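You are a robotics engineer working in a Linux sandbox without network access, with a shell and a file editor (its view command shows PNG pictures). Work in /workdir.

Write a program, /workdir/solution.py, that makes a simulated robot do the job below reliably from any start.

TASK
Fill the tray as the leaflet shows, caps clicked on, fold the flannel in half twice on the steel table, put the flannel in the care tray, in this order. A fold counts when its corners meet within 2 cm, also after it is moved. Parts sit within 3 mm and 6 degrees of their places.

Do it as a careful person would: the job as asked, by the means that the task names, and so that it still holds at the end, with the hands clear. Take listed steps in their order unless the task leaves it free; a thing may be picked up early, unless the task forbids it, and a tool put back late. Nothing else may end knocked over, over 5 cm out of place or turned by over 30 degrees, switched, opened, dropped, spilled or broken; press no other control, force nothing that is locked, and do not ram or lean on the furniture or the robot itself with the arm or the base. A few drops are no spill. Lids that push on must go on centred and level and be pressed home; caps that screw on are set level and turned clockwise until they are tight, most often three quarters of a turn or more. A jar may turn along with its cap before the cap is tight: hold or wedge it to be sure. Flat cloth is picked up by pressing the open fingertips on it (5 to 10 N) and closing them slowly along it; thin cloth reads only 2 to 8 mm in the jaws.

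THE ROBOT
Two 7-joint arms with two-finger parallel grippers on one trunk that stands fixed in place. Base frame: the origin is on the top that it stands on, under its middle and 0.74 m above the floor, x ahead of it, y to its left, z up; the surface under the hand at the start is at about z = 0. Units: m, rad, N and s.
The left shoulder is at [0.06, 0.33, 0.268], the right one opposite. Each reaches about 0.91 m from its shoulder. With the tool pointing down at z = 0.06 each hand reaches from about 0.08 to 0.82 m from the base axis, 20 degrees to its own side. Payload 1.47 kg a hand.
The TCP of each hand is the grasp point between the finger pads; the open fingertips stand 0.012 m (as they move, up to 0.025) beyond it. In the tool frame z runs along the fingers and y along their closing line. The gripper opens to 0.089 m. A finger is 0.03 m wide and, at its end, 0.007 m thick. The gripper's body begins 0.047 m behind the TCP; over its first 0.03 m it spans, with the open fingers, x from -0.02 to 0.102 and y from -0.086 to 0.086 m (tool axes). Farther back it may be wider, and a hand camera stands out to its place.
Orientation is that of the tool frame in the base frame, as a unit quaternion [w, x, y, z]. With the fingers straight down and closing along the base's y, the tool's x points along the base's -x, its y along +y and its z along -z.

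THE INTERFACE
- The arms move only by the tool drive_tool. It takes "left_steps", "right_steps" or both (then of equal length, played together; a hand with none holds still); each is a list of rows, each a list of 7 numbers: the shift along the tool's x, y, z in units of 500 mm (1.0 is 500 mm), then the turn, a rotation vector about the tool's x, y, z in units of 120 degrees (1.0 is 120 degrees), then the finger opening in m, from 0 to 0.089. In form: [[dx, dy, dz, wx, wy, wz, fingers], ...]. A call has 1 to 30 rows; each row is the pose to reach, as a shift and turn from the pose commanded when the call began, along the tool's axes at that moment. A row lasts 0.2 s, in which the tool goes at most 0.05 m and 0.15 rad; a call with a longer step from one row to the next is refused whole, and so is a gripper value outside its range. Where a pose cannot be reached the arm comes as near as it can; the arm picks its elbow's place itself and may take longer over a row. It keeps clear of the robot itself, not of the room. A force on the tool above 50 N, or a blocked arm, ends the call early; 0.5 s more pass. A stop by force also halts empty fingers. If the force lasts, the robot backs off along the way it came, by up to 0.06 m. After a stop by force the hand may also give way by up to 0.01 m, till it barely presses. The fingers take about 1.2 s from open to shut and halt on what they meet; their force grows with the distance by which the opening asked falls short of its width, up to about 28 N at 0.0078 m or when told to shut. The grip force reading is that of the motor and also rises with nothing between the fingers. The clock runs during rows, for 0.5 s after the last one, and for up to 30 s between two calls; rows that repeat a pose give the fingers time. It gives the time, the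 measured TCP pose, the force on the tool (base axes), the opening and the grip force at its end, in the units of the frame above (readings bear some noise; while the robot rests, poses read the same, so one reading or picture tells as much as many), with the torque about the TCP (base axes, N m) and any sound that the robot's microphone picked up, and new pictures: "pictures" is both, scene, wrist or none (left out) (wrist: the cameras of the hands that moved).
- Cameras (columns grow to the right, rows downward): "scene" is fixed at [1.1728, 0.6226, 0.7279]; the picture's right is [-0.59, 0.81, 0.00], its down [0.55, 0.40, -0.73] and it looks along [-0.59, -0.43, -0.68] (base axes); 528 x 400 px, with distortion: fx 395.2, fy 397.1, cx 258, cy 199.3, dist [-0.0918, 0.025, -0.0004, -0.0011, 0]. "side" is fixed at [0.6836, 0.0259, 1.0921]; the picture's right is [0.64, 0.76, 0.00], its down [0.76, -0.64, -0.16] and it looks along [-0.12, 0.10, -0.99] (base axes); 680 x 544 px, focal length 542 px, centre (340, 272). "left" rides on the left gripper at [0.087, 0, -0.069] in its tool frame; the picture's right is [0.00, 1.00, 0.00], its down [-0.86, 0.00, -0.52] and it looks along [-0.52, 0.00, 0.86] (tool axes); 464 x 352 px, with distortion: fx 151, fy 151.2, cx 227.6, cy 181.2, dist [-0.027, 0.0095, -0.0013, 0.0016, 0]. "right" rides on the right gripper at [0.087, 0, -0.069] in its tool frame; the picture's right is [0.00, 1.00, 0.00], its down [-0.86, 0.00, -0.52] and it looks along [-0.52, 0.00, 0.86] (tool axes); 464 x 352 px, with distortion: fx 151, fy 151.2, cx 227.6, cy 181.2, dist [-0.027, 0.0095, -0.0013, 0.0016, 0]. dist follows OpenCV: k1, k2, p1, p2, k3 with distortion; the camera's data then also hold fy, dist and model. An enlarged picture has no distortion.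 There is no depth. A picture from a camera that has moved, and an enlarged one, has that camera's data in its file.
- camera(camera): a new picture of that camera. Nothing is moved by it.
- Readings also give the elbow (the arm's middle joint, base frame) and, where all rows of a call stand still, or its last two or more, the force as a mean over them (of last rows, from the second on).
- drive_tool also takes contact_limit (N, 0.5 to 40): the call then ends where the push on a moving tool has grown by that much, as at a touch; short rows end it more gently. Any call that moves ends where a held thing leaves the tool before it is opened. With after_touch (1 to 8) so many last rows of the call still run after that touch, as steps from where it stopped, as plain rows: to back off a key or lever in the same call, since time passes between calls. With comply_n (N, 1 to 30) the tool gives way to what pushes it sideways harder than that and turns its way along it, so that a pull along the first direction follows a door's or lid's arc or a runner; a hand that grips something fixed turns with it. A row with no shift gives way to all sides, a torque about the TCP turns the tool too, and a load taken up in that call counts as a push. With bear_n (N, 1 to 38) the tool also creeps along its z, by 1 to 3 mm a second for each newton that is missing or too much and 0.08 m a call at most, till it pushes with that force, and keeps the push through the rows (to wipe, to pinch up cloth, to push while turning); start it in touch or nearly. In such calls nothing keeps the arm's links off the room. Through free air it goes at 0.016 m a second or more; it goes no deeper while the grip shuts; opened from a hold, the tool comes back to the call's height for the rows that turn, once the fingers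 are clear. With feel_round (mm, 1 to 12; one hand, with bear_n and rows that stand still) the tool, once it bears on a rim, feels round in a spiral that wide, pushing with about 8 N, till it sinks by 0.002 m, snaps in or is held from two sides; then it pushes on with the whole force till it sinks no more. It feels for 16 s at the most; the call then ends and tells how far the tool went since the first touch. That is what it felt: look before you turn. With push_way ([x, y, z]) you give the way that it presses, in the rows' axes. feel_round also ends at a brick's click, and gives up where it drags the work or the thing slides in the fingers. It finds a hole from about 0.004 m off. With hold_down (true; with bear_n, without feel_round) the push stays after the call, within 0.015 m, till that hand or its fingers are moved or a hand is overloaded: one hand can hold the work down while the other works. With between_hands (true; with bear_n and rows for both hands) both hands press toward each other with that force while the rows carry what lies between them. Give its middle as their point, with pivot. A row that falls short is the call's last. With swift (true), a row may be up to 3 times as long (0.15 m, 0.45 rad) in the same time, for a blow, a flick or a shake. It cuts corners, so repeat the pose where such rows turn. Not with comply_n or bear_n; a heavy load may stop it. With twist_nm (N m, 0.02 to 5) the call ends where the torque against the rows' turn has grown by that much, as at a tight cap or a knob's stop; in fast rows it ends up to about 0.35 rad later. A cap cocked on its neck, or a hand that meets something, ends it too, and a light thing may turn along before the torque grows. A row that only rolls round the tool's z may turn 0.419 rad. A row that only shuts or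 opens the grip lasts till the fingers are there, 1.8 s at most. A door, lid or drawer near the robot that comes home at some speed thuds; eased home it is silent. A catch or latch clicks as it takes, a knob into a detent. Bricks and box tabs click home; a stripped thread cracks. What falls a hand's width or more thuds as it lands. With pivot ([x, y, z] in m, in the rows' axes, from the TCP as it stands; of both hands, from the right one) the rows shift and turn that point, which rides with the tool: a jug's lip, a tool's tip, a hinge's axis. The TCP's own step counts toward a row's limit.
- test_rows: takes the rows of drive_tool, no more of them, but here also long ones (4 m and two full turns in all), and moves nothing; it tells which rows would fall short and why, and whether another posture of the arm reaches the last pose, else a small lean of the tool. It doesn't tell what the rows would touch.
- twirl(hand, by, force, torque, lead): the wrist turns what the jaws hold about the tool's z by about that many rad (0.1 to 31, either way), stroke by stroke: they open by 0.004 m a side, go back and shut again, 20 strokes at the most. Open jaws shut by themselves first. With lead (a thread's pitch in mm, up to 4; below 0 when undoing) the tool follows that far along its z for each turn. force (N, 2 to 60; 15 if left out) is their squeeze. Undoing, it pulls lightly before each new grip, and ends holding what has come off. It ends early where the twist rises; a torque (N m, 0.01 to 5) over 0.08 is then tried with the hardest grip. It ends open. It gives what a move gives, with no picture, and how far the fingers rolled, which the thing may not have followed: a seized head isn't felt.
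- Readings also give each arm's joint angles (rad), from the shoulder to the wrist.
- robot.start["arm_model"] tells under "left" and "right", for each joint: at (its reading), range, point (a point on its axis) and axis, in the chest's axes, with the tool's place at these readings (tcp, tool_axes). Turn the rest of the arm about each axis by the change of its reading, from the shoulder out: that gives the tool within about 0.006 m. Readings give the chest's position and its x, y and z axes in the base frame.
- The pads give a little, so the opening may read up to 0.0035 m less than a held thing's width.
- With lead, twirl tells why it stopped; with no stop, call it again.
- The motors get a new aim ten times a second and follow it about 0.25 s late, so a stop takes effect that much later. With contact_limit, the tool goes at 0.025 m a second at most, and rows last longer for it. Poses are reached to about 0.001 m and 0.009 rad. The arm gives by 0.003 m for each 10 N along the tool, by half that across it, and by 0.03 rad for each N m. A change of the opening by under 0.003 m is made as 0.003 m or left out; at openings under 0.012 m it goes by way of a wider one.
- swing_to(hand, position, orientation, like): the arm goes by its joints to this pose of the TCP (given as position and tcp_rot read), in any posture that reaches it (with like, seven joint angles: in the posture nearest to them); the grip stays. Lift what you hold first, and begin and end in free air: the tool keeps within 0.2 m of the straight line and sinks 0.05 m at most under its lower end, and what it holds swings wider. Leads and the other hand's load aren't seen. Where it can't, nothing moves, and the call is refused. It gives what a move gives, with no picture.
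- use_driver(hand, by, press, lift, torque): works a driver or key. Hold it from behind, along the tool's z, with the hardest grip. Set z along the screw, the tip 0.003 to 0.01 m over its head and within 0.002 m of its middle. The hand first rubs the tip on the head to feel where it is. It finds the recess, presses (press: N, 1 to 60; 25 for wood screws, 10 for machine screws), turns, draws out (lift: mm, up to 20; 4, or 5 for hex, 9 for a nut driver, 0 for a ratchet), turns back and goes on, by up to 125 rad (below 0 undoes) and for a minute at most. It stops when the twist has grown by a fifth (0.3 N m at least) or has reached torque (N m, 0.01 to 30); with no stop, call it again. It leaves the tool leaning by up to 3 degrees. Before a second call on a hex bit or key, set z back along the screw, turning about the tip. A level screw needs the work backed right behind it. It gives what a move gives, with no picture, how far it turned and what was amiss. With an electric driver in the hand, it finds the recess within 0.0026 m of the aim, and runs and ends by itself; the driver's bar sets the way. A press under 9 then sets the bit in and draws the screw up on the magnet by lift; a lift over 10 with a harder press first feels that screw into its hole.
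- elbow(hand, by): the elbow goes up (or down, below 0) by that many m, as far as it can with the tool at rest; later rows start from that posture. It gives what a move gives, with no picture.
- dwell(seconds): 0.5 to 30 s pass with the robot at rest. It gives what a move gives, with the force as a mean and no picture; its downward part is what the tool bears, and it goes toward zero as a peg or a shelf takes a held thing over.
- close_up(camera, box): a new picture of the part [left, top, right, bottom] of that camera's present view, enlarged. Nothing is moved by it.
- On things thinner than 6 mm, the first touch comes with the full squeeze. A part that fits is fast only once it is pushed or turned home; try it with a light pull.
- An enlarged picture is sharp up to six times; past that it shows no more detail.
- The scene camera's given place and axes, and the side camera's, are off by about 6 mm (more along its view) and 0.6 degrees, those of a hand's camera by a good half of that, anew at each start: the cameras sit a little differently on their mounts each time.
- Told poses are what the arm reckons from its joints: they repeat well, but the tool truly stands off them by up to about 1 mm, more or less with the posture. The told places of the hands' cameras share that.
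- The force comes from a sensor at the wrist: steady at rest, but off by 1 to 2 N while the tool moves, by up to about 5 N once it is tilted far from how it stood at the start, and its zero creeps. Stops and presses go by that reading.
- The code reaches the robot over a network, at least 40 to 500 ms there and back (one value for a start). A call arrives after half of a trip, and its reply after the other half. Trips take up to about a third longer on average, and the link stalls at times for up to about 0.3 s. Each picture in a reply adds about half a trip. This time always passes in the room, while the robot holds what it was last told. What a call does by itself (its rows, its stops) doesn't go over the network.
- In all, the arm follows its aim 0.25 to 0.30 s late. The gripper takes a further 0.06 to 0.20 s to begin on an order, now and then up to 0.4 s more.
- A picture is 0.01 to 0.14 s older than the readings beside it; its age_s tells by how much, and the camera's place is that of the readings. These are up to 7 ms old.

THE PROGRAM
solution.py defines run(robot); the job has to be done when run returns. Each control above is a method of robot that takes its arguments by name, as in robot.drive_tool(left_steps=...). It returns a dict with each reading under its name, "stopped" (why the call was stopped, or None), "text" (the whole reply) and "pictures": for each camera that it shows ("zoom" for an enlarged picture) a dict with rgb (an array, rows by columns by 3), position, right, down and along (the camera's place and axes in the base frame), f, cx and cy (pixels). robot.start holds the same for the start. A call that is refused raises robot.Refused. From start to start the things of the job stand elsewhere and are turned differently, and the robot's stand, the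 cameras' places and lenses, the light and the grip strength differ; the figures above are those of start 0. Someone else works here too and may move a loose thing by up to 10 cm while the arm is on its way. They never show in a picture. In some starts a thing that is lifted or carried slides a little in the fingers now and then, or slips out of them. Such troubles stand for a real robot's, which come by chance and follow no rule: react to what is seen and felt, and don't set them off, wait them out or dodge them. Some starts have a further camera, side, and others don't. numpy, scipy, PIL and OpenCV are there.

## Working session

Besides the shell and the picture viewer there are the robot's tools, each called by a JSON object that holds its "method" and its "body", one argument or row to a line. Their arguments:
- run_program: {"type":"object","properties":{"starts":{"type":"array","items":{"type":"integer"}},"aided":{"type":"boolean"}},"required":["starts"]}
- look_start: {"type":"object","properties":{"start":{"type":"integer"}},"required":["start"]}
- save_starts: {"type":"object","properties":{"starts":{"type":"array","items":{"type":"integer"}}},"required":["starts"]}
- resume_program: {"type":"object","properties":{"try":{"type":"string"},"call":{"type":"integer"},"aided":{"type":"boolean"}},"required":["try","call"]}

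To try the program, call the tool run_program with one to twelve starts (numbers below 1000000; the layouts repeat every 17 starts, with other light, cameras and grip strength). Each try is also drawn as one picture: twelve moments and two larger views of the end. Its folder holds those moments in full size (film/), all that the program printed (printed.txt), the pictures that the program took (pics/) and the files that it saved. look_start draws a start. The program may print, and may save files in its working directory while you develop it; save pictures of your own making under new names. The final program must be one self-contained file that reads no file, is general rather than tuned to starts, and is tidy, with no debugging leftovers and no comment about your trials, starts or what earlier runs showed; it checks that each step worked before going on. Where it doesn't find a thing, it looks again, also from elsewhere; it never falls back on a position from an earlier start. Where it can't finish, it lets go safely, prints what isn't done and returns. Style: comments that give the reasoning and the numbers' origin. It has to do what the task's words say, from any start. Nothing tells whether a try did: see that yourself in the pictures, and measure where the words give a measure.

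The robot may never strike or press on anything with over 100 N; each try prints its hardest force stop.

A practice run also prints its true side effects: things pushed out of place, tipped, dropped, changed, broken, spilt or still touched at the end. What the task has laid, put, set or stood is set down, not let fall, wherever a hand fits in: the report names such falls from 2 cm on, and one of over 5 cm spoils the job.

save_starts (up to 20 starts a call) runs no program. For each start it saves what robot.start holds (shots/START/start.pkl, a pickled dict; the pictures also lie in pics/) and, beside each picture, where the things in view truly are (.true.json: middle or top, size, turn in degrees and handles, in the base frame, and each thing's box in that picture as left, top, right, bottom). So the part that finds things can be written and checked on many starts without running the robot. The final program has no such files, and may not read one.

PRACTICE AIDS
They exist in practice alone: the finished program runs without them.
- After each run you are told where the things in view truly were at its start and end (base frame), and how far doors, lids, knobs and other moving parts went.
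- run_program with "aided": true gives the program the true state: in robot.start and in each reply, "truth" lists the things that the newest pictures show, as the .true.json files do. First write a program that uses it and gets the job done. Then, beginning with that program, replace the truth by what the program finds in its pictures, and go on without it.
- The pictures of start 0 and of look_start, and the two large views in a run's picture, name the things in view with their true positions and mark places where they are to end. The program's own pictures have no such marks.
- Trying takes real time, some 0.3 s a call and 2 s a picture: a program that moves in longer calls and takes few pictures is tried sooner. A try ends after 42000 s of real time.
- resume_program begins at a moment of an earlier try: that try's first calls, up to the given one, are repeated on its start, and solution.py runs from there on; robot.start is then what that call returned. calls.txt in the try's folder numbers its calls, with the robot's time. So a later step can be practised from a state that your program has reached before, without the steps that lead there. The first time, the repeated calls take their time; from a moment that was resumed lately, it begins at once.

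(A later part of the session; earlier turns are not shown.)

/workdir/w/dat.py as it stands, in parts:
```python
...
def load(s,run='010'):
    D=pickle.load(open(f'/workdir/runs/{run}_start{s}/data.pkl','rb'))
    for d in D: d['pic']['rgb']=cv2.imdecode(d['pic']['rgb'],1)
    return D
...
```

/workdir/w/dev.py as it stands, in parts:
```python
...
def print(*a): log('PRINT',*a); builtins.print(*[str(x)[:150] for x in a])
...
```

{"method": "run_program", "body": {
  "starts": [884,885,886,887,888,889,890,891,892,893,894,895],
  "aided": false
}}

```text
start 884: the program ran to its end; ended at 902 s after 449 calls; force stops 0; side effects: none; picture: runs/026_start884/film.png
truly, at the start (base frame, m): antiseptic spray bottle middle [0.823, 0.283, 0.042], turned -81.0 degrees; mouth drops bottle middle [0.614, 0.524, 0.036], turned 22.0 degrees; wound gel jar middle [0.712, 0.596, 0.026], turned 56.0 degrees; wound powder shaker middle [0.801, 0.412, 0.033], turned 138.0 degrees; swab tube middle [0.739, 0.352, 0.038], turned -35.0 degrees; orange cap middle [0.695, 0.179, 0.013], turned 151.0 degrees; blue cap middle [0.52, -0.024, 0.012], turned 20.0 degrees; white cap middle [0.414, 0.072, 0.008], turned 113.0 degrees; yellow cap middle [0.357, -0.141, 0.009], turned 44.0 degrees; red cap middle [0.757, 0.267, 0.01], turned -94.0 degrees; flannel middle [0.245, 0.031, 0.021], its own corners [[0.175, -0.036, 0.003], [0.222, 0.057, 0.003], [0.247, 0.084, 0.058], [0.322, -0.071, 0.003]], 30% lying open; steel table top [0.322, 0.244, 0.0], turned 45.0 degrees; care tray inside top [0.513, 0.336, 0.004], turned 45.0 degrees; leaflet middle [0.311, 0.556, 0.133], turned 45.0 degrees; care tray middle [0.532, 0.316, 0.017], turned 45.0 degrees
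truly, at the end (base frame, m): antiseptic spray bottle middle [0.545, 0.173, 0.054], turned -56.0 degrees; mouth drops bottle middle [0.576, 0.206, 0.048], turned 39.0 degrees; wound gel jar middle [0.609, 0.239, 0.038], turned -79.0 degrees; wound powder shaker middle [0.646, 0.277, 0.045], turned 151.0 degrees; swab tube middle [0.68, 0.309, 0.05], turned 7.0 degrees; orange cap middle [0.545, 0.173, 0.091], turned 179.0 degrees; blue cap middle [0.576, 0.206, 0.08], turned 88.0 degrees; white cap middle [0.609, 0.239, 0.064], turned 149.0 degrees; yellow cap middle [0.646, 0.277, 0.077], turned 126.0 degrees; red cap middle [0.68, 0.309, 0.086], turned -55.0 degrees; flannel middle [0.514, 0.349, 0.017], its own corners [[0.509, 0.249, 0.025], [0.512, 0.25, 0.017], [0.52, 0.251, 0.013], [0.519, 0.251, 0.007]], 25% lying open; steel table top [0.322, 0.244, 0.0], turned 45.0 degrees; care tray inside top [0.514, 0.335, 0.004], turned 45.0 degrees; care tray middle [0.533, 0.316, 0.017], turned 45.0 degrees; leaflet middle [0.311, 0.556, 0.133], turned 45.0 degrees
Setback with the blue bottle: it is not as it was seen
Setback with the orange cap: it is not as it was seen
Done: the tray is filled and the folded flannel lies in it.

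start 885: the program ran to its end; ended at 638 s after 321 calls; force stops 0; side effects: none; picture: runs/026_start885/film.png
truly, at the start (base frame, m): antiseptic spray bottle middle [0.781, 0.289, 0.042], turned 151.0 degrees; mouth drops bottle middle [0.684, 0.411, 0.036], turned -120.0 degrees; wound gel jar middle [0.746, 0.341, 0.026], turned 117.0 degrees; wound powder shaker middle [0.662, 0.643, 0.033], turned -53.0 degrees; swab tube middle [0.639, 0.468, 0.038], turned 72.0 degrees; orange cap middle [0.399, -0.066, 0.013], turned -65.0 degrees; blue cap middle [0.396, 0.066, 0.012], turned 29.0 degrees; white cap middle [0.475, 0.062, 0.008], turned 84.0 degrees; yellow cap middle [0.574, 0.066, 0.009], turned -115.0 degrees; red cap middle [0.61, 0.138, 0.01], turned -94.0 degrees; flannel middle [0.28, -0.085, 0.019], its own corners [[0.206, -0.148, 0.003], [0.281, -0.054, 0.003], [0.328, 0.054, 0.021], [0.343, -0.192, 0.003]], 35% lying open; steel table top [0.322, 0.244, 0.0], turned 45.0 degrees; care tray inside top [0.534, 0.291, 0.004], turned -142.0 degrees; leaflet middle [0.321, 0.545, 0.133], turned 45.0 degrees; care tray middle [0.517, 0.313, 0.017], turned -142.0 degrees
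truly, at the end (base frame, m): antiseptic spray bottle middle [0.525, 0.456, 0.054], turned 174.0 degrees; mouth drops bottle middle [0.488, 0.428, 0.048], turned -79.0 degrees; wound gel jar middle [0.451, 0.398, 0.038], turned 161.0 degrees; wound powder shaker middle [0.41, 0.366, 0.045], turned 6.0 degrees; swab tube middle [0.373, 0.338, 0.05], turned 124.0 degrees; orange cap middle [0.525, 0.456, 0.091], turned -58.0 degrees; blue cap middle [0.488, 0.428, 0.08], turned 30.0 degrees; white cap middle [0.451, 0.398, 0.064], turned 126.0 degrees; yellow cap middle [0.41, 0.366, 0.077], turned -82.0 degrees; red cap middle [0.373, 0.338, 0.086], turned -54.0 degrees; flannel middle [0.544, 0.286, 0.017], its own corners [[0.543, 0.188, 0.014], [0.532, 0.188, 0.017], [0.536, 0.196, 0.028], [0.535, 0.188, 0.012]], 26% lying open; steel table top [0.322, 0.244, 0.0], turned 45.0 degrees; care tray inside top [0.534, 0.291, 0.004], turned -142.0 degrees; care tray middle [0.517, 0.312, 0.017], turned -142.0 degrees; leaflet middle [0.321, 0.545, 0.133], turned 45.0 degrees
Setback with the yellow cap: it is not as it was seen
Done: the tray is filled and the folded flannel lies in it.

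start 886: the program ran to its end; ended at 1858 s after 735 calls; force stops 0; side effects: none; picture: runs/026_start886/film.png
truly, at the start (base frame, m): antiseptic spray bottle middle [0.715, 0.514, 0.042], turned 46.0 degrees; mouth drops bottle middle [0.543, 0.5, 0.036], turned 46.0 degrees; wound gel jar middle [0.57, 0.446, 0.026], turned 104.0 degrees; wound powder shaker middle [0.834, 0.405, 0.033], turned 36.0 degrees; swab tube middle [0.625, 0.37, 0.038], turned 36.0 degrees; orange cap middle [0.676, 0.386, 0.013], turned 70.0 degrees; blue cap middle [0.726, 0.344, 0.012], turned -106.0 degrees; white cap middle [0.639, 0.123, 0.008], turned 57.0 degrees; yellow cap middle [0.578, 0.025, 0.009], turned 6.0 degrees; red cap middle [0.716, 0.232, 0.01], turned -109.0 degrees; flannel middle [0.32, -0.075, 0.019], its own corners [[0.244, -0.137, 0.003], [0.302, -0.046, 0.003], [0.379, 0.071, 0.032], [0.381, -0.187, 0.003]], 38% lying open; steel table top [0.322, 0.244, 0.0], turned 45.0 degrees; care tray inside top [0.448, 0.21, 0.004], turned 144.0 degrees; leaflet middle [0.369, 0.562, 0.133], turned 46.0 degrees; care tray middle [0.464, 0.232, 0.017], turned 144.0 degrees
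truly, at the end (base frame, m): antiseptic spray bottle middle [0.606, 0.263, 0.054], turned 9.0 degrees; mouth drops bottle middle [0.569, 0.29, 0.048], turned 3.0 degrees; wound gel jar middle [0.531, 0.319, 0.038], turned 91.0 degrees; wound powder shaker middle [0.489, 0.351, 0.045], turned 143.0 degrees; swab tube middle [0.452, 0.378, 0.05], turned -165.0 degrees; orange cap middle [0.606, 0.263, 0.091], turned 93.0 degrees; blue cap middle [0.569, 0.29, 0.08], turned -127.0 degrees; white cap middle [0.531, 0.319, 0.064], turned 64.0 degrees; yellow cap middle [0.489, 0.351, 0.077], turned 23.0 degrees; red cap middle [0.452, 0.378, 0.086], turned -120.0 degrees; flannel middle [0.455, 0.218, 0.016], its own corners [[0.462, 0.127, 0.007], [0.463, 0.121, 0.011], [0.45, 0.123, 0.018], [0.474, 0.124, 0.023]], 26% lying open; steel table top [0.322, 0.244, 0.0], turned 45.0 degrees; care tray inside top [0.448, 0.211, 0.004], turned 143.0 degrees; care tray middle [0.465, 0.233, 0.017], turned 143.0 degrees; leaflet middle [0.369, 0.562, 0.133], turned 46.0 degrees
Setback with the yellow bottle: stopped in row 4 (left hand): the held thing left the tool; the commanded pose is now the measured one
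Setback with the yellow bottle: it will not stand up in the clear
Done: the tray is filled and the folded flannel lies in it.

start 887: the program ran to its end; ended at 693 s after 324 calls; force stops 0; side effects: none; picture: runs/026_start887/film.png
truly, at the start (base frame, m): antiseptic spray bottle middle [0.777, 0.538, 0.042], turned 136.0 degrees; mouth drops bottle middle [0.68, 0.198, 0.036], turned -47.0 degrees; wound gel jar middle [0.798, 0.446, 0.026], turned 117.0 degrees; wound powder shaker middle [0.591, 0.531, 0.033], turned 11.0 degrees; swab tube middle [0.713, 0.44, 0.038], turned -55.0 degrees; orange cap middle [0.413, 0.036, 0.013], turned -50.0 degrees; blue cap middle [0.492, 0.111, 0.012], turned -95.0 degrees; white cap middle [0.32, 0.167, 0.008], turned -136.0 degrees; yellow cap middle [0.531, 0.018, 0.009], turned -37.0 degrees; red cap middle [0.58, 0.041, 0.01], turned -87.0 degrees; flannel middle [0.258, 0.002, 0.02], its own corners [[0.194, -0.067, 0.003], [0.243, 0.028, 0.003], [0.295, 0.145, 0.003], [0.33, -0.096, 0.003]], 35% lying open; steel table top [0.322, 0.244, 0.0], turned 45.0 degrees; care tray inside top [0.513, 0.336, 0.004], turned 45.0 degrees; leaflet middle [0.297, 0.515, 0.133], turned 57.0 degrees; care tray middle [0.532, 0.316, 0.017], turned 45.0 degrees
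truly, at the end (base frame, m): antiseptic spray bottle middle [0.545, 0.172, 0.054], turned 153.0 degrees; mouth drops bottle middle [0.578, 0.205, 0.048], turned 2.0 degrees; wound gel jar middle [0.611, 0.239, 0.038], turned -7.0 degrees; wound powder shaker middle [0.647, 0.277, 0.045], turned 145.0 degrees; swab tube middle [0.68, 0.31, 0.05], turned -33.0 degrees; orange cap middle [0.545, 0.172, 0.091], turned -20.0 degrees; blue cap middle [0.578, 0.205, 0.08], turned -112.0 degrees; white cap middle [0.611, 0.239, 0.064], turned -16.0 degrees; yellow cap middle [0.647, 0.277, 0.077], turned -3.0 degrees; red cap middle [0.68, 0.31, 0.086], turned -21.0 degrees; flannel middle [0.513, 0.344, 0.018], its own corners [[0.514, 0.248, 0.013], [0.506, 0.247, 0.017], [0.513, 0.249, 0.029], [0.512, 0.248, 0.007]], 25% lying open; steel table top [0.322, 0.244, 0.0], turned 45.0 degrees; care tray inside top [0.514, 0.335, 0.004], turned 46.0 degrees; care tray middle [0.534, 0.316, 0.017], turned 46.0 degrees; leaflet middle [0.297, 0.515, 0.133], turned 57.0 degrees
Setback with the blue bottle: it is not as it was seen
Done: the tray is filled and the folded flannel lies in it.

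start 888: the program ran to its end; ended at 694 s after 320 calls; force stops 0; side effects: none; picture: runs/026_start888/film.png
truly, at the start (base frame, m): antiseptic spray bottle middle [0.654, 0.381, 0.042], turned -170.0 degrees; mouth drops bottle middle [0.612, 0.446, 0.036], turned 174.0 degrees; wound gel jar middle [0.701, 0.441, 0.026], turned -107.0 degrees; wound powder shaker middle [0.617, 0.532, 0.033], turned 58.0 degrees; swab tube middle [0.578, 0.479, 0.038], turned -44.0 degrees; orange cap middle [0.796, 0.34, 0.013], turned -163.0 degrees; blue cap middle [0.714, 0.309, 0.012], turned -176.0 degrees; white cap middle [0.485, 0.049, 0.008], turned 106.0 degrees; yellow cap middle [0.423, -0.033, 0.009], turned -14.0 degrees; red cap middle [0.72, 0.103, 0.01], turned 123.0 degrees; flannel middle [0.285, -0.106, 0.022], its own corners [[0.239, -0.182, 0.003], [0.277, -0.087, 0.002], [0.265, 0.036, 0.011], [0.352, -0.206, 0.016]], 24% lying open; steel table top [0.322, 0.173, 0.0], turned 45.0 degrees; care tray inside top [0.513, 0.265, 0.004], turned 45.0 degrees; leaflet middle [0.365, 0.489, 0.133], turned 47.0 degrees; care tray middle [0.532, 0.246, 0.017], turned 45.0 degrees
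truly, at the end (base frame, m): antiseptic spray bottle middle [0.544, 0.103, 0.054], turned -81.0 degrees; mouth drops bottle middle [0.577, 0.135, 0.048], turned -133.0 degrees; wound gel jar middle [0.61, 0.169, 0.038], turned 131.0 degrees; wound powder shaker middle [0.648, 0.205, 0.045], turned 66.0 degrees; swab tube middle [0.68, 0.238, 0.05], turned -51.0 degrees; orange cap middle [0.544, 0.103, 0.091], turned -139.0 degrees; blue cap middle [0.577, 0.135, 0.08], turned -164.0 degrees; white cap middle [0.61, 0.169, 0.064], turned 108.0 degrees; yellow cap middle [0.648, 0.205, 0.077], turned -21.0 degrees; red cap middle [0.68, 0.238, 0.086], turned 177.0 degrees; flannel middle [0.52, 0.284, 0.018], its own corners [[0.53, 0.191, 0.013], [0.514, 0.186, 0.009], [0.515, 0.18, 0.018], [0.53, 0.191, 0.007]], 27% lying open; steel table top [0.322, 0.173, 0.0], turned 45.0 degrees; care tray inside top [0.515, 0.265, 0.004], turned 45.0 degrees; care tray middle [0.534, 0.246, 0.017], turned 45.0 degrees; leaflet middle [0.365, 0.489, 0.133], turned 47.0 degrees
Setback with the yellow bottle: it is not as it was seen
Done: the tray is filled and the folded flannel lies in it.

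start 889: the program ran to its end; ended at 613 s after 289 calls; force stops 0; side effects: none; picture: runs/026_start889/film.png
truly, at the start (base frame, m): antiseptic spray bottle middle [0.703, 0.221, 0.042], turned -20.0 degrees; mouth drops bottle middle [0.761, 0.439, 0.036], turned 118.0 degrees; wound gel jar middle [0.733, 0.564, 0.026], turned -92.0 degrees; wound powder shaker middle [0.65, 0.479, 0.033], turned -52.0 degrees; swab tube middle [0.777, 0.341, 0.038], turned 111.0 degrees; orange cap middle [0.388, 0.077, 0.013], turned -143.0 degrees; blue cap middle [0.415, -0.09, 0.012], turned -15.0 degrees; white cap middle [0.466, 0.065, 0.008], turned 90.0 degrees; yellow cap middle [0.594, 0.133, 0.009], turned 27.0 degrees; red cap middle [0.539, 0.101, 0.01], turned -61.0 degrees; flannel middle [0.241, 0.012, 0.021], its own corners [[0.2, -0.064, 0.003], [0.23, 0.034, 0.003], [0.219, 0.155, 0.013], [0.316, -0.086, 0.011]], 25% lying open; steel table top [0.322, 0.244, 0.0], turned 45.0 degrees; care tray inside top [0.486, 0.281, 0.004], turned 135.0 degrees; leaflet middle [0.306, 0.561, 0.133], turned 39.0 degrees; care tray middle [0.505, 0.3, 0.017], turned 135.0 degrees
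truly, at the end (base frame, m): antiseptic spray bottle middle [0.651, 0.309, 0.054], turned -18.0 degrees; mouth drops bottle middle [0.618, 0.342, 0.048], turned 79.0 degrees; wound gel jar middle [0.584, 0.377, 0.038], turned -137.0 degrees; wound powder shaker middle [0.548, 0.413, 0.045], turned -82.0 degrees; swab tube middle [0.516, 0.447, 0.05], turned 124.0 degrees; orange cap middle [0.651, 0.309, 0.091], turned -127.0 degrees; blue cap middle [0.618, 0.342, 0.08], turned -5.0 degrees; white cap middle [0.584, 0.377, 0.064], turned 133.0 degrees; yellow cap middle [0.548, 0.413, 0.077], turned 32.0 degrees; red cap middle [0.516, 0.447, 0.086], turned -78.0 degrees; flannel middle [0.489, 0.285, 0.018], its own corners [[0.501, 0.19, 0.014], [0.477, 0.19, 0.015], [0.485, 0.193, 0.025], [0.484, 0.187, 0.009]], 26% lying open; steel table top [0.322, 0.244, 0.0], turned 45.0 degrees; care tray inside top [0.487, 0.281, 0.004], turned 134.0 degrees; care tray middle [0.507, 0.301, 0.017], turned 134.0 degrees; leaflet middle [0.306, 0.561, 0.133], turned 39.0 degrees
Done: the tray is filled and the folded flannel lies in it.

start 890: the program ran to its end; ended at 1784 s after 782 calls; force stops 0; side effects: none; picture: runs/026_start890/film.png
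truly, at the start (base frame, m): antiseptic spray bottle middle [0.764, 0.228, 0.042], turned -13.0 degrees; mouth drops bottle middle [0.722, 0.327, 0.036], turned -16.0 degrees; wound gel jar middle [0.769, 0.447, 0.026], turned -83.0 degrees; wound powder shaker middle [0.594, 0.497, 0.033], turned -15.0 degrees; swab tube middle [0.609, 0.418, 0.038], turned -113.0 degrees; orange cap middle [0.73, 0.12, 0.013], turned -28.0 degrees; blue cap middle [0.44, -0.147, 0.012], turned 11.0 degrees; white cap middle [0.441, -0.06, 0.008], turned 113.0 degrees; yellow cap middle [0.473, 0.029, 0.009], turned -112.0 degrees; red cap middle [0.62, 0.063, 0.01], turned 145.0 degrees; flannel middle [0.274, -0.024, 0.017], its own corners [[0.236, -0.119, 0.003], [0.245, -0.015, 0.003], [0.244, 0.138, 0.003], [0.397, -0.085, 0.003]], 38% lying open; steel table top [0.322, 0.173, 0.0], turned 45.0 degrees; care tray inside top [0.513, 0.265, 0.004], turned 45.0 degrees; leaflet middle [0.34, 0.494, 0.133], turned 41.0 degrees
truly, at the end (base frame, m): antiseptic spray bottle middle [0.544, 0.102, 0.054], turned -31.0 degrees; mouth drops bottle middle [0.576, 0.135, 0.048], turned 34.0 degrees; wound gel jar middle [0.609, 0.169, 0.038], turned -70.0 degrees; wound powder shaker middle [0.647, 0.206, 0.045], turned -30.0 degrees; swab tube middle [0.679, 0.238, 0.05], turned -91.0 degrees; orange cap middle [0.544, 0.102, 0.091], turned 10.0 degrees; blue cap middle [0.576, 0.135, 0.08], turned 87.0 degrees; white cap middle [0.609, 0.169, 0.064], turned 152.0 degrees; yellow cap middle [0.647, 0.206, 0.077], turned -134.0 degrees; red cap middle [0.679, 0.238, 0.086], turned -117.0 degrees; flannel middle [0.378, -0.05, 0.008], its own corners [[0.571, -0.048, 0.01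], [0.394, -0.225, 0.007], [0.182, -0.056, 0.003], [0.404, 0.096, 0.003]], 77% lying open; steel table top [0.322, 0.173, 0.0], turned 45.0 degrees; care tray inside top [0.514, 0.265, 0.004], turned 45.0 degrees; care tray middle [0.533, 0.246, 0.017], turned 45.0 degrees
Setback with the flannel: stopped in row 3 (right hand): the held thing left the tool; the commanded pose is now the measured one
Setback with the flannel: stopped in row 3 (right hand): the held thing left the tool; the commanded pose is now the measured one
Stopped: the flannel does not come out neatly.  Not done: folding and stowing the flannel.

start 891: the program ran to its end; ended at 1630 s after 727 calls; force stops 0; side effects: none; picture: runs/026_start891/film.png
truly, at the start (base frame, m): antiseptic spray bottle middle [0.727, 0.6, 0.042], turned 98.0 degrees; mouth drops bottle middle [0.706, 0.542, 0.036], turned -98.0 degrees; wound gel jar middle [0.64, 0.591, 0.026], turned -12.0 degrees; wound powder shaker middle [0.687, 0.462, 0.033], turned 59.0 degrees; swab tube middle [0.713, 0.381, 0.038], turned -52.0 degrees; orange cap middle [0.775, 0.337, 0.013], turned 172.0 degrees; blue cap middle [0.768, 0.469, 0.012], turned -34.0 degrees; white cap middle [0.612, 0.123, 0.008], turned 74.0 degrees; yellow cap middle [0.469, 0.099, 0.009], turned 139.0 degrees; red cap middle [0.783, 0.231, 0.01], turned -89.0 degrees; flannel middle [0.291, -0.065, 0.021], its own corners [[0.21, -0.12, 0.003], [0.289, -0.045, 0.003], [0.339, 0.069, 0.003], [0.278, -0.135, 0.019]], 24% lying open; steel table top [0.322, 0.244, 0.0], turned 45.0 degrees; care tray inside top [0.513, 0.336, 0.004], turned 45.0 degrees; leaflet middle [0.327, 0.528, 0.133], turned 34.0 degrees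; care tray middle [0.532, 0.316, 0.017], turned 45.0 degrees
truly, at the end (base frame, m): antiseptic spray bottle middle [0.544, 0.173, 0.054], turned 99.0 degrees; mouth drops bottle middle [0.577, 0.206, 0.048], turned -55.0 degrees; wound gel jar middle [0.609, 0.24, 0.038], turned -21.0 degrees; wound powder shaker middle [0.646, 0.277, 0.045], turned 68.0 degrees; swab tube middle [0.679, 0.309, 0.05], turned -22.0 degrees; orange cap middle [0.544, 0.173, 0.091], turned -162.0 degrees; blue cap middle [0.577, 0.206, 0.08], turned -8.0 degrees; white cap middle [0.609, 0.24, 0.064], turned 116.0 degrees; yellow cap middle [0.646, 0.277, 0.077], turned 153.0 degrees; red cap middle [0.679, 0.309, 0.086], turned -47.0 degrees; flannel middle [0.525, 0.347, 0.018], its own corners [[0.507, 0.261, 0.007], [0.514, 0.256, 0.019], [0.513, 0.25, 0.025], [0.523, 0.252, 0.038]], 26% lying open; steel table top [0.322, 0.244, 0.0], turned 45.0 degrees; care tray inside top [0.514, 0.336, 0.004], turned 45.0 degrees; care tray middle [0.533, 0.316, 0.017], turned 45.0 degrees; leaflet middle [0.327, 0.528, 0.133], turned 34.0 degrees
Done: the tray is filled and the folded flannel lies in it.

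start 892: the program ran to its end; ended at 1894 s after 777 calls; force stops 0; side effects: none; picture: runs/026_start892/film.png
truly, at the start (base frame, m): antiseptic spray bottle middle [0.569, 0.536, 0.042], turned -125.0 degrees; mouth drops bottle middle [0.751, 0.321, 0.036], turned 61.0 degrees; wound gel jar middle [0.773, 0.508, 0.026], turned -82.0 degrees; wound powder shaker middle [0.663, 0.479, 0.033], turned -168.0 degrees; swab tube middle [0.697, 0.212, 0.038], turned 7.0 degrees; orange cap middle [0.392, 0.085, 0.013], turned 64.0 degrees; blue cap middle [0.422, -0.138, 0.012], turned 24.0 degrees; white cap middle [0.651, 0.147, 0.008], turned 111.0 degrees; yellow cap middle [0.509, 0.101, 0.009], turned 115.0 degrees; red cap middle [0.332, 0.157, 0.01], turned 21.0 degrees; flannel middle [0.261, -0.042, 0.022], its own corners [[0.215, -0.115, 0.003], [0.252, -0.02, 0.002], [0.241, 0.098, 0.011], [0.328, -0.144, 0.015]], 24% lying open; steel table top [0.322, 0.244, 0.0], turned 45.0 degrees; care tray inside top [0.513, 0.336, 0.004], turned 45.0 degrees; leaflet middle [0.314, 0.529, 0.133], turned 55.0 degrees; care tray middle [0.532, 0.316, 0.017], turned 45.0 degrees
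truly, at the end (base frame, m): antiseptic spray bottle middle [0.548, 0.173, 0.054], turned -92.0 degrees; mouth drops bottle middle [0.58, 0.206, 0.048], turned 49.0 degrees; wound gel jar middle [0.612, 0.24, 0.038], turned -68.0 degrees; wound powder shaker middle [0.649, 0.278, 0.045], turned 172.0 degrees; swab tube middle [0.681, 0.311, 0.05], turned 57.0 degrees; orange cap middle [0.548, 0.173, 0.091], turned 123.0 degrees; blue cap middle [0.58, 0.206, 0.08], turned 108.0 degrees; white cap middle [0.612, 0.24, 0.064], turned 149.0 degrees; yellow cap middle [0.649, 0.278, 0.077], turned 98.0 degrees; red cap middle [0.681, 0.311, 0.086], turned 6.0 degrees; flannel middle [0.512, 0.35, 0.018], its own corners [[0.508, 0.254, 0.016], [0.515, 0.257, 0.013], [0.516, 0.251, 0.007], [0.508, 0.255, 0.031]], 26% lying open; steel table top [0.322, 0.244, 0.0], turned 45.0 degrees; care tray inside top [0.515, 0.335, 0.004], turned 46.0 degrees; care tray middle [0.535, 0.316, 0.017], turned 46.0 degrees; leaflet middle [0.314, 0.529, 0.133], turned 55.0 degrees
Setback with the orange bottle: stopped in row 15 (left hand): the held thing left the tool; the commanded pose is now the measured one
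Setback with the white bottle: stopped in row 5 (left hand): the held thing left the tool; the commanded pose is now the measured one
Setback with the flannel: stopped in row 3 (left hand): the held thing left the tool; the commanded pose is now the measured one
Done: the tray is filled and the folded flannel lies in it.

start 893: the program ran to its end; ended at 531 s after 284 calls; force stops 0; side effects: none; picture: runs/026_start893/film.png
truly, at the start (base frame, m): antiseptic spray bottle middle [0.666, 0.515, 0.042], turned -40.0 degrees; mouth drops bottle middle [0.578, 0.498, 0.036], turned 65.0 degrees; wound gel jar middle [0.672, 0.221, 0.026], turned 85.0 degrees; wound powder shaker middle [0.735, 0.278, 0.033], turned 177.0 degrees; swab tube middle [0.624, 0.469, 0.038], turned -147.0 degrees; orange cap middle [0.439, 0.132, 0.013], turned 75.0 degrees; blue cap middle [0.363, 0.176, 0.012], turned -158.0 degrees; white cap middle [0.374, 0.024, 0.008], turned -153.0 degrees; yellow cap middle [0.507, 0.029, 0.009], turned 78.0 degrees; red cap middle [0.522, 0.127, 0.01], turned 139.0 degrees; flannel middle [0.215, -0.002, 0.018], its own corners [[0.187, -0.097, 0.003], [0.19, 0.025, 0.003], [0.178, 0.143, 0.003], [0.33, -0.053, 0.003]], 36% lying open; steel table top [0.286, 0.279, 0.0], turned 45.0 degrees; care tray inside top [0.477, 0.371, 0.004], turned 45.0 degrees; leaflet middle [0.328, 0.55, 0.133], turned 42.0 degrees; care tray middle [0.497, 0.352, 0.017], turned 45.0 degrees
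truly, at the end (base frame, m): antiseptic spray bottle middle [0.508, 0.208, 0.054], turned -2.0 degrees; mouth drops bottle middle [0.54, 0.242, 0.048], turned 77.0 degrees; wound gel jar middle [0.574, 0.275, 0.038], turned 113.0 degrees; wound powder shaker middle [0.61, 0.312, 0.045], turned -156.0 degrees; swab tube middle [0.643, 0.345, 0.05], turned -124.0 degrees; orange cap middle [0.508, 0.208, 0.091], turned 83.0 degrees; blue cap middle [0.54, 0.242, 0.08], turned -97.0 degrees; white cap middle [0.574, 0.275, 0.064], turned -129.0 degrees; yellow cap middle [0.61, 0.312, 0.077], turned 135.0 degrees; red cap middle [0.643, 0.345, 0.086], turned -136.0 degrees; flannel middle [0.486, 0.388, 0.017], its own corners [[0.49, 0.291, 0.013], [0.473, 0.288, 0.016], [0.487, 0.295, 0.029], [0.48, 0.291, 0.007]], 26% lying open; steel table top [0.286, 0.279, 0.0], turned 45.0 degrees; care tray inside top [0.478, 0.371, 0.004], turned 45.0 degrees; leaflet middle [0.328, 0.55, 0.133], turned 42.0 degrees; care tray middle [0.497, 0.352, 0.017], turned 45.0 degrees
Done: the tray is filled and the folded flannel lies in it.

start 894: the program ran to its end; ended at 522 s after 283 calls; force stops 0; side effects: none; picture: runs/026_start894/film.png
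truly, at the start (base frame, m): antiseptic spray bottle middle [0.627, 0.553, 0.042], turned -117.0 degrees; mouth drops bottle middle [0.703, 0.628, 0.036], turned 8.0 degrees; wound gel jar middle [0.652, 0.217, 0.026], turned -147.0 degrees; wound powder shaker middle [0.561, 0.575, 0.033], turned -147.0 degrees; swab tube middle [0.788, 0.435, 0.038], turned 132.0 degrees; orange cap middle [0.721, 0.3, 0.013], turned -31.0 degrees; blue cap middle [0.363, 0.027, 0.012], turned 54.0 degrees; white cap middle [0.41, -0.034, 0.008], turned 51.0 degrees; yellow cap middle [0.463, 0.021, 0.009], turned 76.0 degrees; red cap middle [0.356, 0.192, 0.01], turned -134.0 degrees; flannel middle [0.229, 0.049, 0.018], its own corners [[0.197, -0.051, 0.003], [0.202, 0.075, 0.003], [0.197, 0.201, 0.003], [0.34, -0.006, 0.003]], 36% lying open; steel table top [0.286, 0.279, 0.0], turned 45.0 degrees; care tray inside top [0.477, 0.371, 0.004], turned 45.0 degrees; leaflet middle [0.306, 0.585, 0.133], turned 37.0 degrees; care tray middle [0.497, 0.352, 0.017], turned 45.0 degrees
truly, at the end (base frame, m): antiseptic spray bottle middle [0.51, 0.207, 0.054], turned -114.0 degrees; mouth drops bottle middle [0.542, 0.241, 0.048], turned 23.0 degrees; wound gel jar middle [0.576, 0.275, 0.038], turned -119.0 degrees; wound powder shaker middle [0.611, 0.312, 0.045], turned -135.0 degrees; swab tube middle [0.644, 0.345, 0.05], turned 170.0 degrees; orange cap middle [0.51, 0.207, 0.091], turned -9.0 degrees; blue cap middle [0.542, 0.241, 0.08], turned 115.0 degrees; white cap middle [0.576, 0.275, 0.064], turned 117.0 degrees; yellow cap middle [0.611, 0.312, 0.077], turned 137.0 degrees; red cap middle [0.644, 0.345, 0.086], turned -110.0 degrees; flannel middle [0.477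, 0.384, 0.019], its own corners [[0.483, 0.288, 0.011], [0.471, 0.288, 0.018], [0.474, 0.288, 0.028], [0.471, 0.29, 0.009]], 25% lying open; steel table top [0.286, 0.279, 0.0], turned 45.0 degrees; care tray inside top [0.478, 0.37, 0.004], turned 46.0 degrees; care tray middle [0.498, 0.351, 0.017], turned 46.0 degrees; leaflet middle [0.306, 0.585, 0.133], turned 37.0 degrees
Done: the tray is filled and the folded flannel lies in it.

start 895: the program ran to its end; ended at 647 s after 454 calls; force stops 0; side effects: none; picture: runs/026_start895/film.png
truly, at the start (base frame, m): antiseptic spray bottle middle [0.652, 0.479, 0.042], turned 147.0 degrees; mouth drops bottle middle [0.752, 0.251, 0.036], turned 138.0 degrees; wound gel jar middle [0.694, 0.434, 0.026], turned -96.0 degrees; wound powder shaker middle [0.752, 0.53, 0.033], turned -78.0 degrees; swab tube middle [0.637, 0.137, 0.038], turned -159.0 degrees; orange cap middle [0.794, 0.36, 0.013], turned -122.0 degrees; blue cap middle [0.852, 0.43, 0.012], turned 37.0 degrees; white cap middle [0.721, 0.182, 0.008], turned -129.0 degrees; yellow cap middle [0.587, 0.098, 0.009], turned -64.0 degrees; red cap middle [0.342, 0.183, 0.01], turned 171.0 degrees; flannel middle [0.257, -0.015, 0.017], its own corners [[0.193, -0.089, 0.003], [0.235, 0.005, 0.003], [0.277, 0.136, 0.021], [0.339, -0.117, 0.003]], 38% lying open; steel table top [0.322, 0.244, 0.0], turned 45.0 degrees; care tray inside top [0.513, 0.336, 0.004], turned 45.0 degrees; leaflet middle [0.297, 0.518, 0.133], turned 58.0 degrees; care tray middle [0.532, 0.316, 0.017], turned 45.0 degrees
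truly, at the end (base frame, m): antiseptic spray bottle middle [0.546, 0.174, 0.054], turned 150.0 degrees; mouth drops bottle middle [0.429, 0.372, 0.017], turned -44.0 degrees; wound gel jar middle [0.611, 0.241, 0.038], turned -91.0 degrees; wound powder shaker middle [0.647, 0.279, 0.045], turned -77.0 degrees; swab tube middle [0.68, 0.312, 0.05], turned -106.0 degrees; orange cap middle [0.546, 0.174, 0.091], turned -97.0 degrees; blue cap middle [0.576, 0.205, 0.041], turned -72.0 degrees; white cap middle [0.611, 0.241, 0.064], turned -100.0 degrees; yellow cap middle [0.647, 0.279, 0.077], turned -6.0 degrees; red cap middle [0.68, 0.312, 0.086], turned -158.0 degrees; flannel middle [0.257, -0.015, 0.017], its own corners [[0.193, -0.089, 0.003], [0.235, 0.005, 0.003], [0.277, 0.136, 0.021], [0.339, -0.117, 0.003]], 38% lying open; steel table top [0.322, 0.244, 0.0], turned 45.0 degrees; care tray inside top [0.514, 0.337, 0.004], turned 46.0 degrees; care tray middle [0.534, 0.318, 0.017], turned 46.0 degrees; leaflet middle [0.297, 0.518, 0.133], turned 58.0 degrees
Setback with the blue cap: it is not in its place
Setback with the blue cap: it is not as it was seen
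Setback with the blue cap: it is not to be seen
Setback with the blue cap: it is not to be seen
Setback with the blue cap: it is not to be seen
Stopped: the blue cap could not be placed.  Not done: placing the blue cap, folding and stowing the flannel.
```

```bash
cd /workdir; ls runs/026_start895; ls runs/026_start895/pics | wc -l; ls runs/026_start895/film | head -20; head -c 1500 runs/026_start895/calls.txt; ls runs/026_start895/pics | head -20
```

```text
calls.txt
film
film.png
pics
printed.txt
solution.py
416
00_0s.png
01_30s.png
02_69s.png
03_93s.png
04_121s.png
05_153s.png
06_204s.png
07_260s.png
08_332s.png
09_414s.png
10_546s.png
11_647s.png
1 1.2 s drive_tool
2 5.8 s drive_tool
3 6.6 s drive_tool
4 11.6 s drive_tool
5 14.6 s drive_tool
6 14.7 s camera
7 14.7 s close_up
8 14.8 s close_up
9 17.6 s drive_tool
10 17.6 s camera
11 17.7 s close_up
12 17.8 s close_up
13 20.5 s drive_tool
14 20.6 s camera
15 20.6 s close_up
16 20.7 s close_up
17 30.1 s drive_tool
18 30.1 s close_up
19 34.6 s drive_tool
20 34.7 s close_up
21 39.0 s drive_tool
22 39.1 s close_up
23 42.0 s drive_tool
24 42.0 s close_up
25 46.5 s drive_tool
26 46.6 s close_up
27 51.1 s drive_tool
28 51.2 s close_up
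29 57.6 s drive_tool
30 57.7 s close_up
31 61.6 s drive_tool
32 61.6 s close_up
33 63.7 s drive_tool
34 67.8 s drive_tool
35 67.8 s close_up
36 68.9 s drive_tool
37 69.7 s drive_tool
38 71.3 s drive_tool
39 74.3 s drive_tool
40 75.7 s drive_tool
41 76.7 s drive_tool
42 78.3 s drive_tool
43 78.3 s close_up
44 82.3 s drive_tool
45 82.3 s close_up
46 85.9 s drive_tool
47 85.9 s close_up
48 87.9 s drive_tool
49 91.2 s drive_tool
50 91.3 s close_up
51 92.4 s drive_tool
52 93.2 s drive_tool
53 96.6 s drive_tool
54 97.8 s drive_tool
55 98.8 s drive_tool
56 100.4 s drive_tool
57 100.4 s close_up
58 103.6 s drive_tool
59 103.6 s close_up
60 107.4 s drive_tool
61 107.4 s close_up
62 109.5 s drive_tool
63 113.0 s drive_tool
64 113.0 s close_up
65 114.2 s drive_tool
66 115.0 s drive_tool
67 118.9 s drive_tool
68 120.1 s drive_tool
69 121.1 s drive_tool
70 122.7 s drive_tool
71 122.7 s close_up
72 126.1 s drive_tool
73 126.1 s close_up
74 129.7 s drive_tool
7000_left.json
000_left.png
000_right.json
000_right.png
000_scene.json
000_scene.png
000_side.json
000_side.png
008_left.json
008_left.png
009_zoom.json
009_zoom.png
010_zoom.json
010_zoom.png
013_left.json
013_left.png
014_zoom.json
014_zoom.png
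015_zoom.json
015_zoom.png
```

View /workdir/runs/026_start895/film.png

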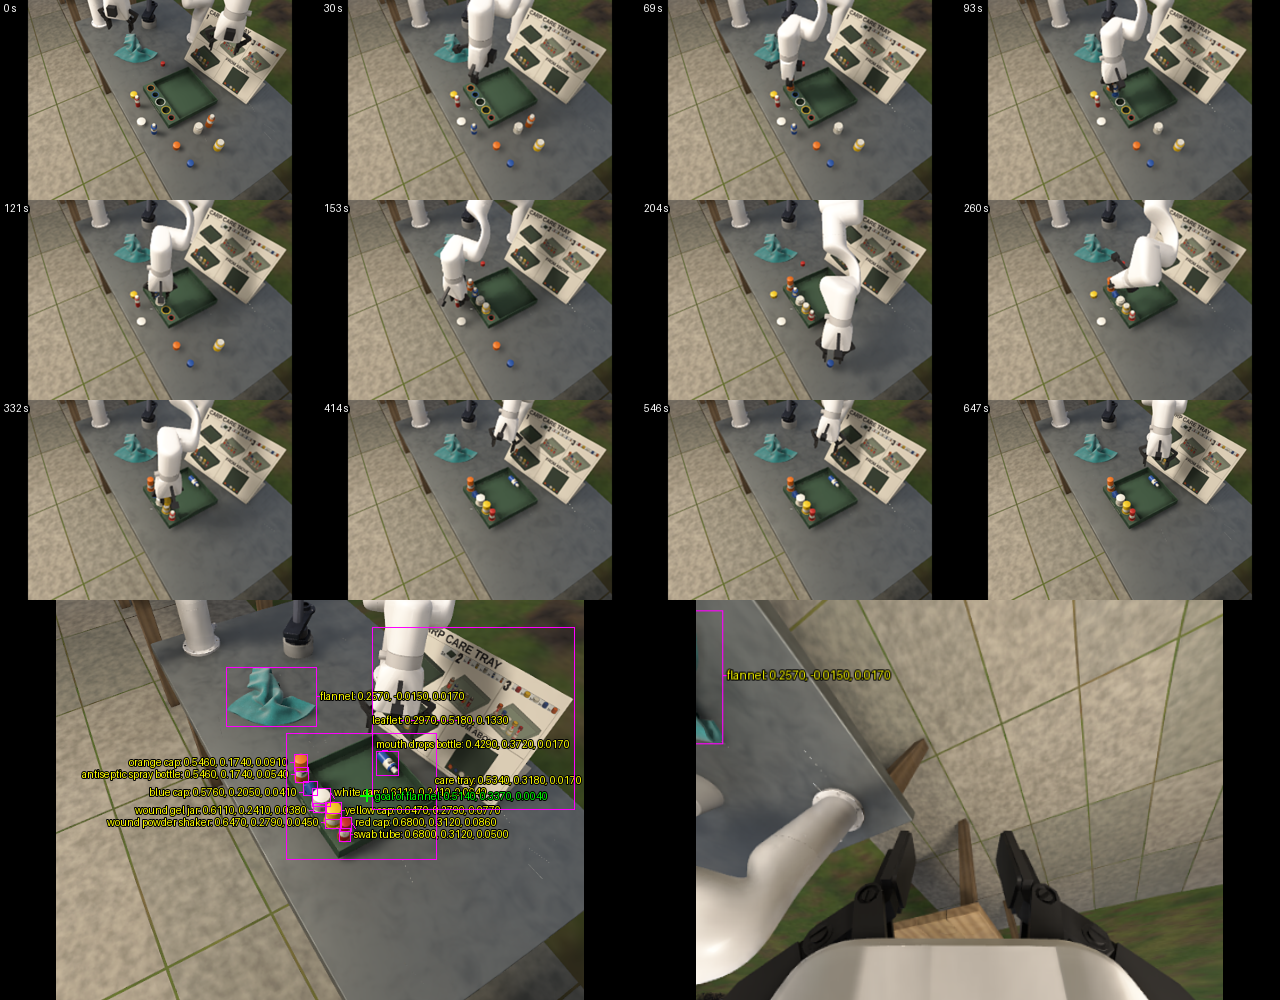

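```bash
cd /workdir; cat w/mont.py | head -30; grep -n "sheet" -A14 w/dat.py | head -50; cat runs/026_start895/pics/036_zoom.json 2>/dev/null | head -30; ls runs/026_start895/pics | grep png | tr '\n' ' ' | sed 's/_zoom.png//g'
```

```text
import sys,cv2,numpy as np
def mont(files,out,cols=3,scale=1.0,labels=None):
    ims=[cv2.imread(f) if isinstance(f,str) else f for f in files]
    ims=[cv2.resize(i,None,fx=scale,fy=scale,interpolation=cv2.INTER_CUBIC if scale>1 else cv2.INTER_AREA) for i in ims]
    h=max(i.shape[0] for i in ims);w=max(i.shape[1] for i in ims)
    rows=(len(ims)+cols-1)//cols
    M=np.zeros((rows*h,cols*w,3),np.uint8)
    for k,i in enumerate(ims):
        r,c=divmod(k,cols);M[r*h:r*h+i.shape[0],c*w:c*w+i.shape[1]]=i
        t=labels[k] if labels else (files[k][-40:] if isinstance(files[k],str) else str(k))
        cv2.putText(M,t,(c*w+3,r*h+14),0,0.45,(0,255,255),1)
    cv2.imwrite(out,M)
if __name__=='__main__':
    mont(sys.argv[4:],sys.argv[1],int(sys.argv[2]),float(sys.argv[3]))
11:def sheet(ims,cols,out,scale=1):
12-    from PIL import Image
13-    ims=[np.clip(i,0,255).astype(np.uint8) for i in ims]; h=max(i.shape[0] for i in ims); w=max(i.shape[1] for i in ims)
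14-    M=np.zeros((h*((len(ims)+cols-1)//cols),w*cols,3),np.uint8)
15-    for k,i in enumerate(ims): M[k//cols*h:k//cols*h+i.shape[0],k%cols*w:k%cols*w+i.shape[1]]=i if i.ndim==3 else i[...,None]
16-    if scale!=1: M=cv2.resize(M,None,fx=scale,fy=scale,interpolation=cv2.INTER_AREA)
17-    Image.fromarray(M).save(out)
18-STARTS=[102,103,104,105,106,107,109,111,113,114,115,117]
19-COL={'antiseptic spray bottle':'orange','mouth drops bottle':'blue','wound gel jar':'white','wound powder shaker':'yellow','swab tube':'red'}
20-NAME={(c,'bottle'):n for n,c in COL.items()}; NAME.update({(c,'cap'):c+' cap' for c in COL.values()}); KEY={n:k for k,n in NAME.items()}
21-np.set_printoptions(precision=2,suppress=True,linewidth=200)
000_left.png 000_right.png 000_scene.png 000_side.png 008_left.png 009 010 013_left.png 014 015 017_left.png 018 019 022 024 027 029 032 034 037 039 043 053 056 058 062 071 073 076 079 088 090 093 096 106 108 111 114 122 125 127 131 138 147 149 155 157 164 173 182 193_left.png 194 195 197_left.png 198 199 201_left.png 202 203 205 208 211 218 226 228 232 240 248 250 253 261 268 270 273 275 277 279_left.png 280 281 283_left.png 284 285 287_left.png 288 289 291_left.png 292 293 296 298 300 306_left.png 307 308 310_left.png 311 312 315_left.png 316 317 319 321 323 325_left.png 326 327 329_left.png 330 331 333_left.png 334 335 338_left.png 339 340 342 344 346 348 350_left.png 351 352 354_left.png 355 356 359_left.png 360 361 363 365 371_left.png 372 373 375_left.png 376 377 379_left.png 380 381 384 386 388 390_left.png 391 392 394_left.png 395 396 398_left.png 399 400 402_left.png 403 404 406 408 411 413 415_left.png 416 417 419_left.png 420 421 423_left.png 424 425 427 429 436_left.png 437 438 440_left.png 441 442 444_left.png 445 446 448 450 452 454_left.png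 455 456 458_left.png 459 460 462_left.png 463 464 466_left.png 467 468 471 473 475 479 481_left.png 482 483 485_left.png 486 487 489_left.png 490 491 493 495 
```

```bash
cd /workdir/runs/026_start895; python3 ../../w/mont.py /tmp/a.png 4 0.75 pics/{147,149,155,157,164,173,182,202,205,208,211}_zoom.png film/07_260s.png; sed -n 135,195p calls.txt | awk '{printf "%s:%s:%s ",$1,$2,substr($4,1,5)}'; python3 - <<'E'
import json,numpy as np
for n in (147,149,155,157,164,173,182):
    j=json.load(open(f'pics/{n}_zoom.json')); print(n,np.round(j['position'],3),np.round(j['along'],2),np.round(j['right'],2), [k for k in j if k not in('position','along','right','down','f','cx','cy')])
E
```

```text
135:231.6:drive 136:231.7:close 137:232.7:drive 138:233.4:drive 139:235.1:drive 140:236.7:drive 141:242.5:drive 142:243.9:drive 143:248.3:drive 144:248.3:close 145:249.4:drive 146:250.4:drive 147:252.2:drive 148:254.2:drive 149:255.4:drive 150:256.4:drive 151:260.2:drive 152:260.2:close 153:262.0:drive 154:264.8:drive 155:267.6:drive 156:268.4:drive 157:269.3:drive 158:270.3:drive 159:271.1:drive 160:273.1:drive 161:277.7:drive 162:277.8:camer 163:277.8:close 164:277.9:close 165:280.7:drive 166:280.7:camer 167:280.8:close 168:280.9:close 169:283.5:drive 170:283.5:camer 171:283.6:close 172:283.7:close 173:292.0:drive 174:292.1:close 175:295.3:drive 176:295.4:close 177:297.4:drive 178:300.8:drive 179:300.9:close 180:301.9:drive 181:302.7:drive 182:305.1:drive 183:306.3:drive 184:307.3:drive 185:308.7:drive 186:308.7:close 187:310.7:drive 188:312.8:drive 189:314.8:drive 190:317.6:drive 191:318.4:drive 192:321.2:drive 193:321.2:close 194:324.8:drive 195:324.8:close 147 [0.886 0.435 0.187] [-0.02  0.   -1.  ] [ 0.13 -0.99 -0.  ] ['age_s']
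149 [0.887 0.434 0.137] [-0.02  0.   -1.  ] [ 0.13 -0.99 -0.  ] ['age_s']
155 [0.556 0.178 0.242] [ 0.01  0.01 -1.  ] [-0.78  0.62 -0.  ] ['age_s']
157 [0.57  0.198 0.25 ] [-0.12 -0.15 -0.98] [-0.79  0.62  0.  ] ['age_s']
164 [0.57  0.199 0.25 ] [-0.12 -0.15 -0.98] [-0.78  0.62  0.  ] ['age_s']
173 [0.571 0.197 0.25 ] [-0.12 -0.15 -0.98] [-0.78  0.62  0.01] ['age_s']
182 [0.575 0.205 0.266] [-0.12 -0.15 -0.98] [-0.78  0.62 -0.  ] ['age_s']
```

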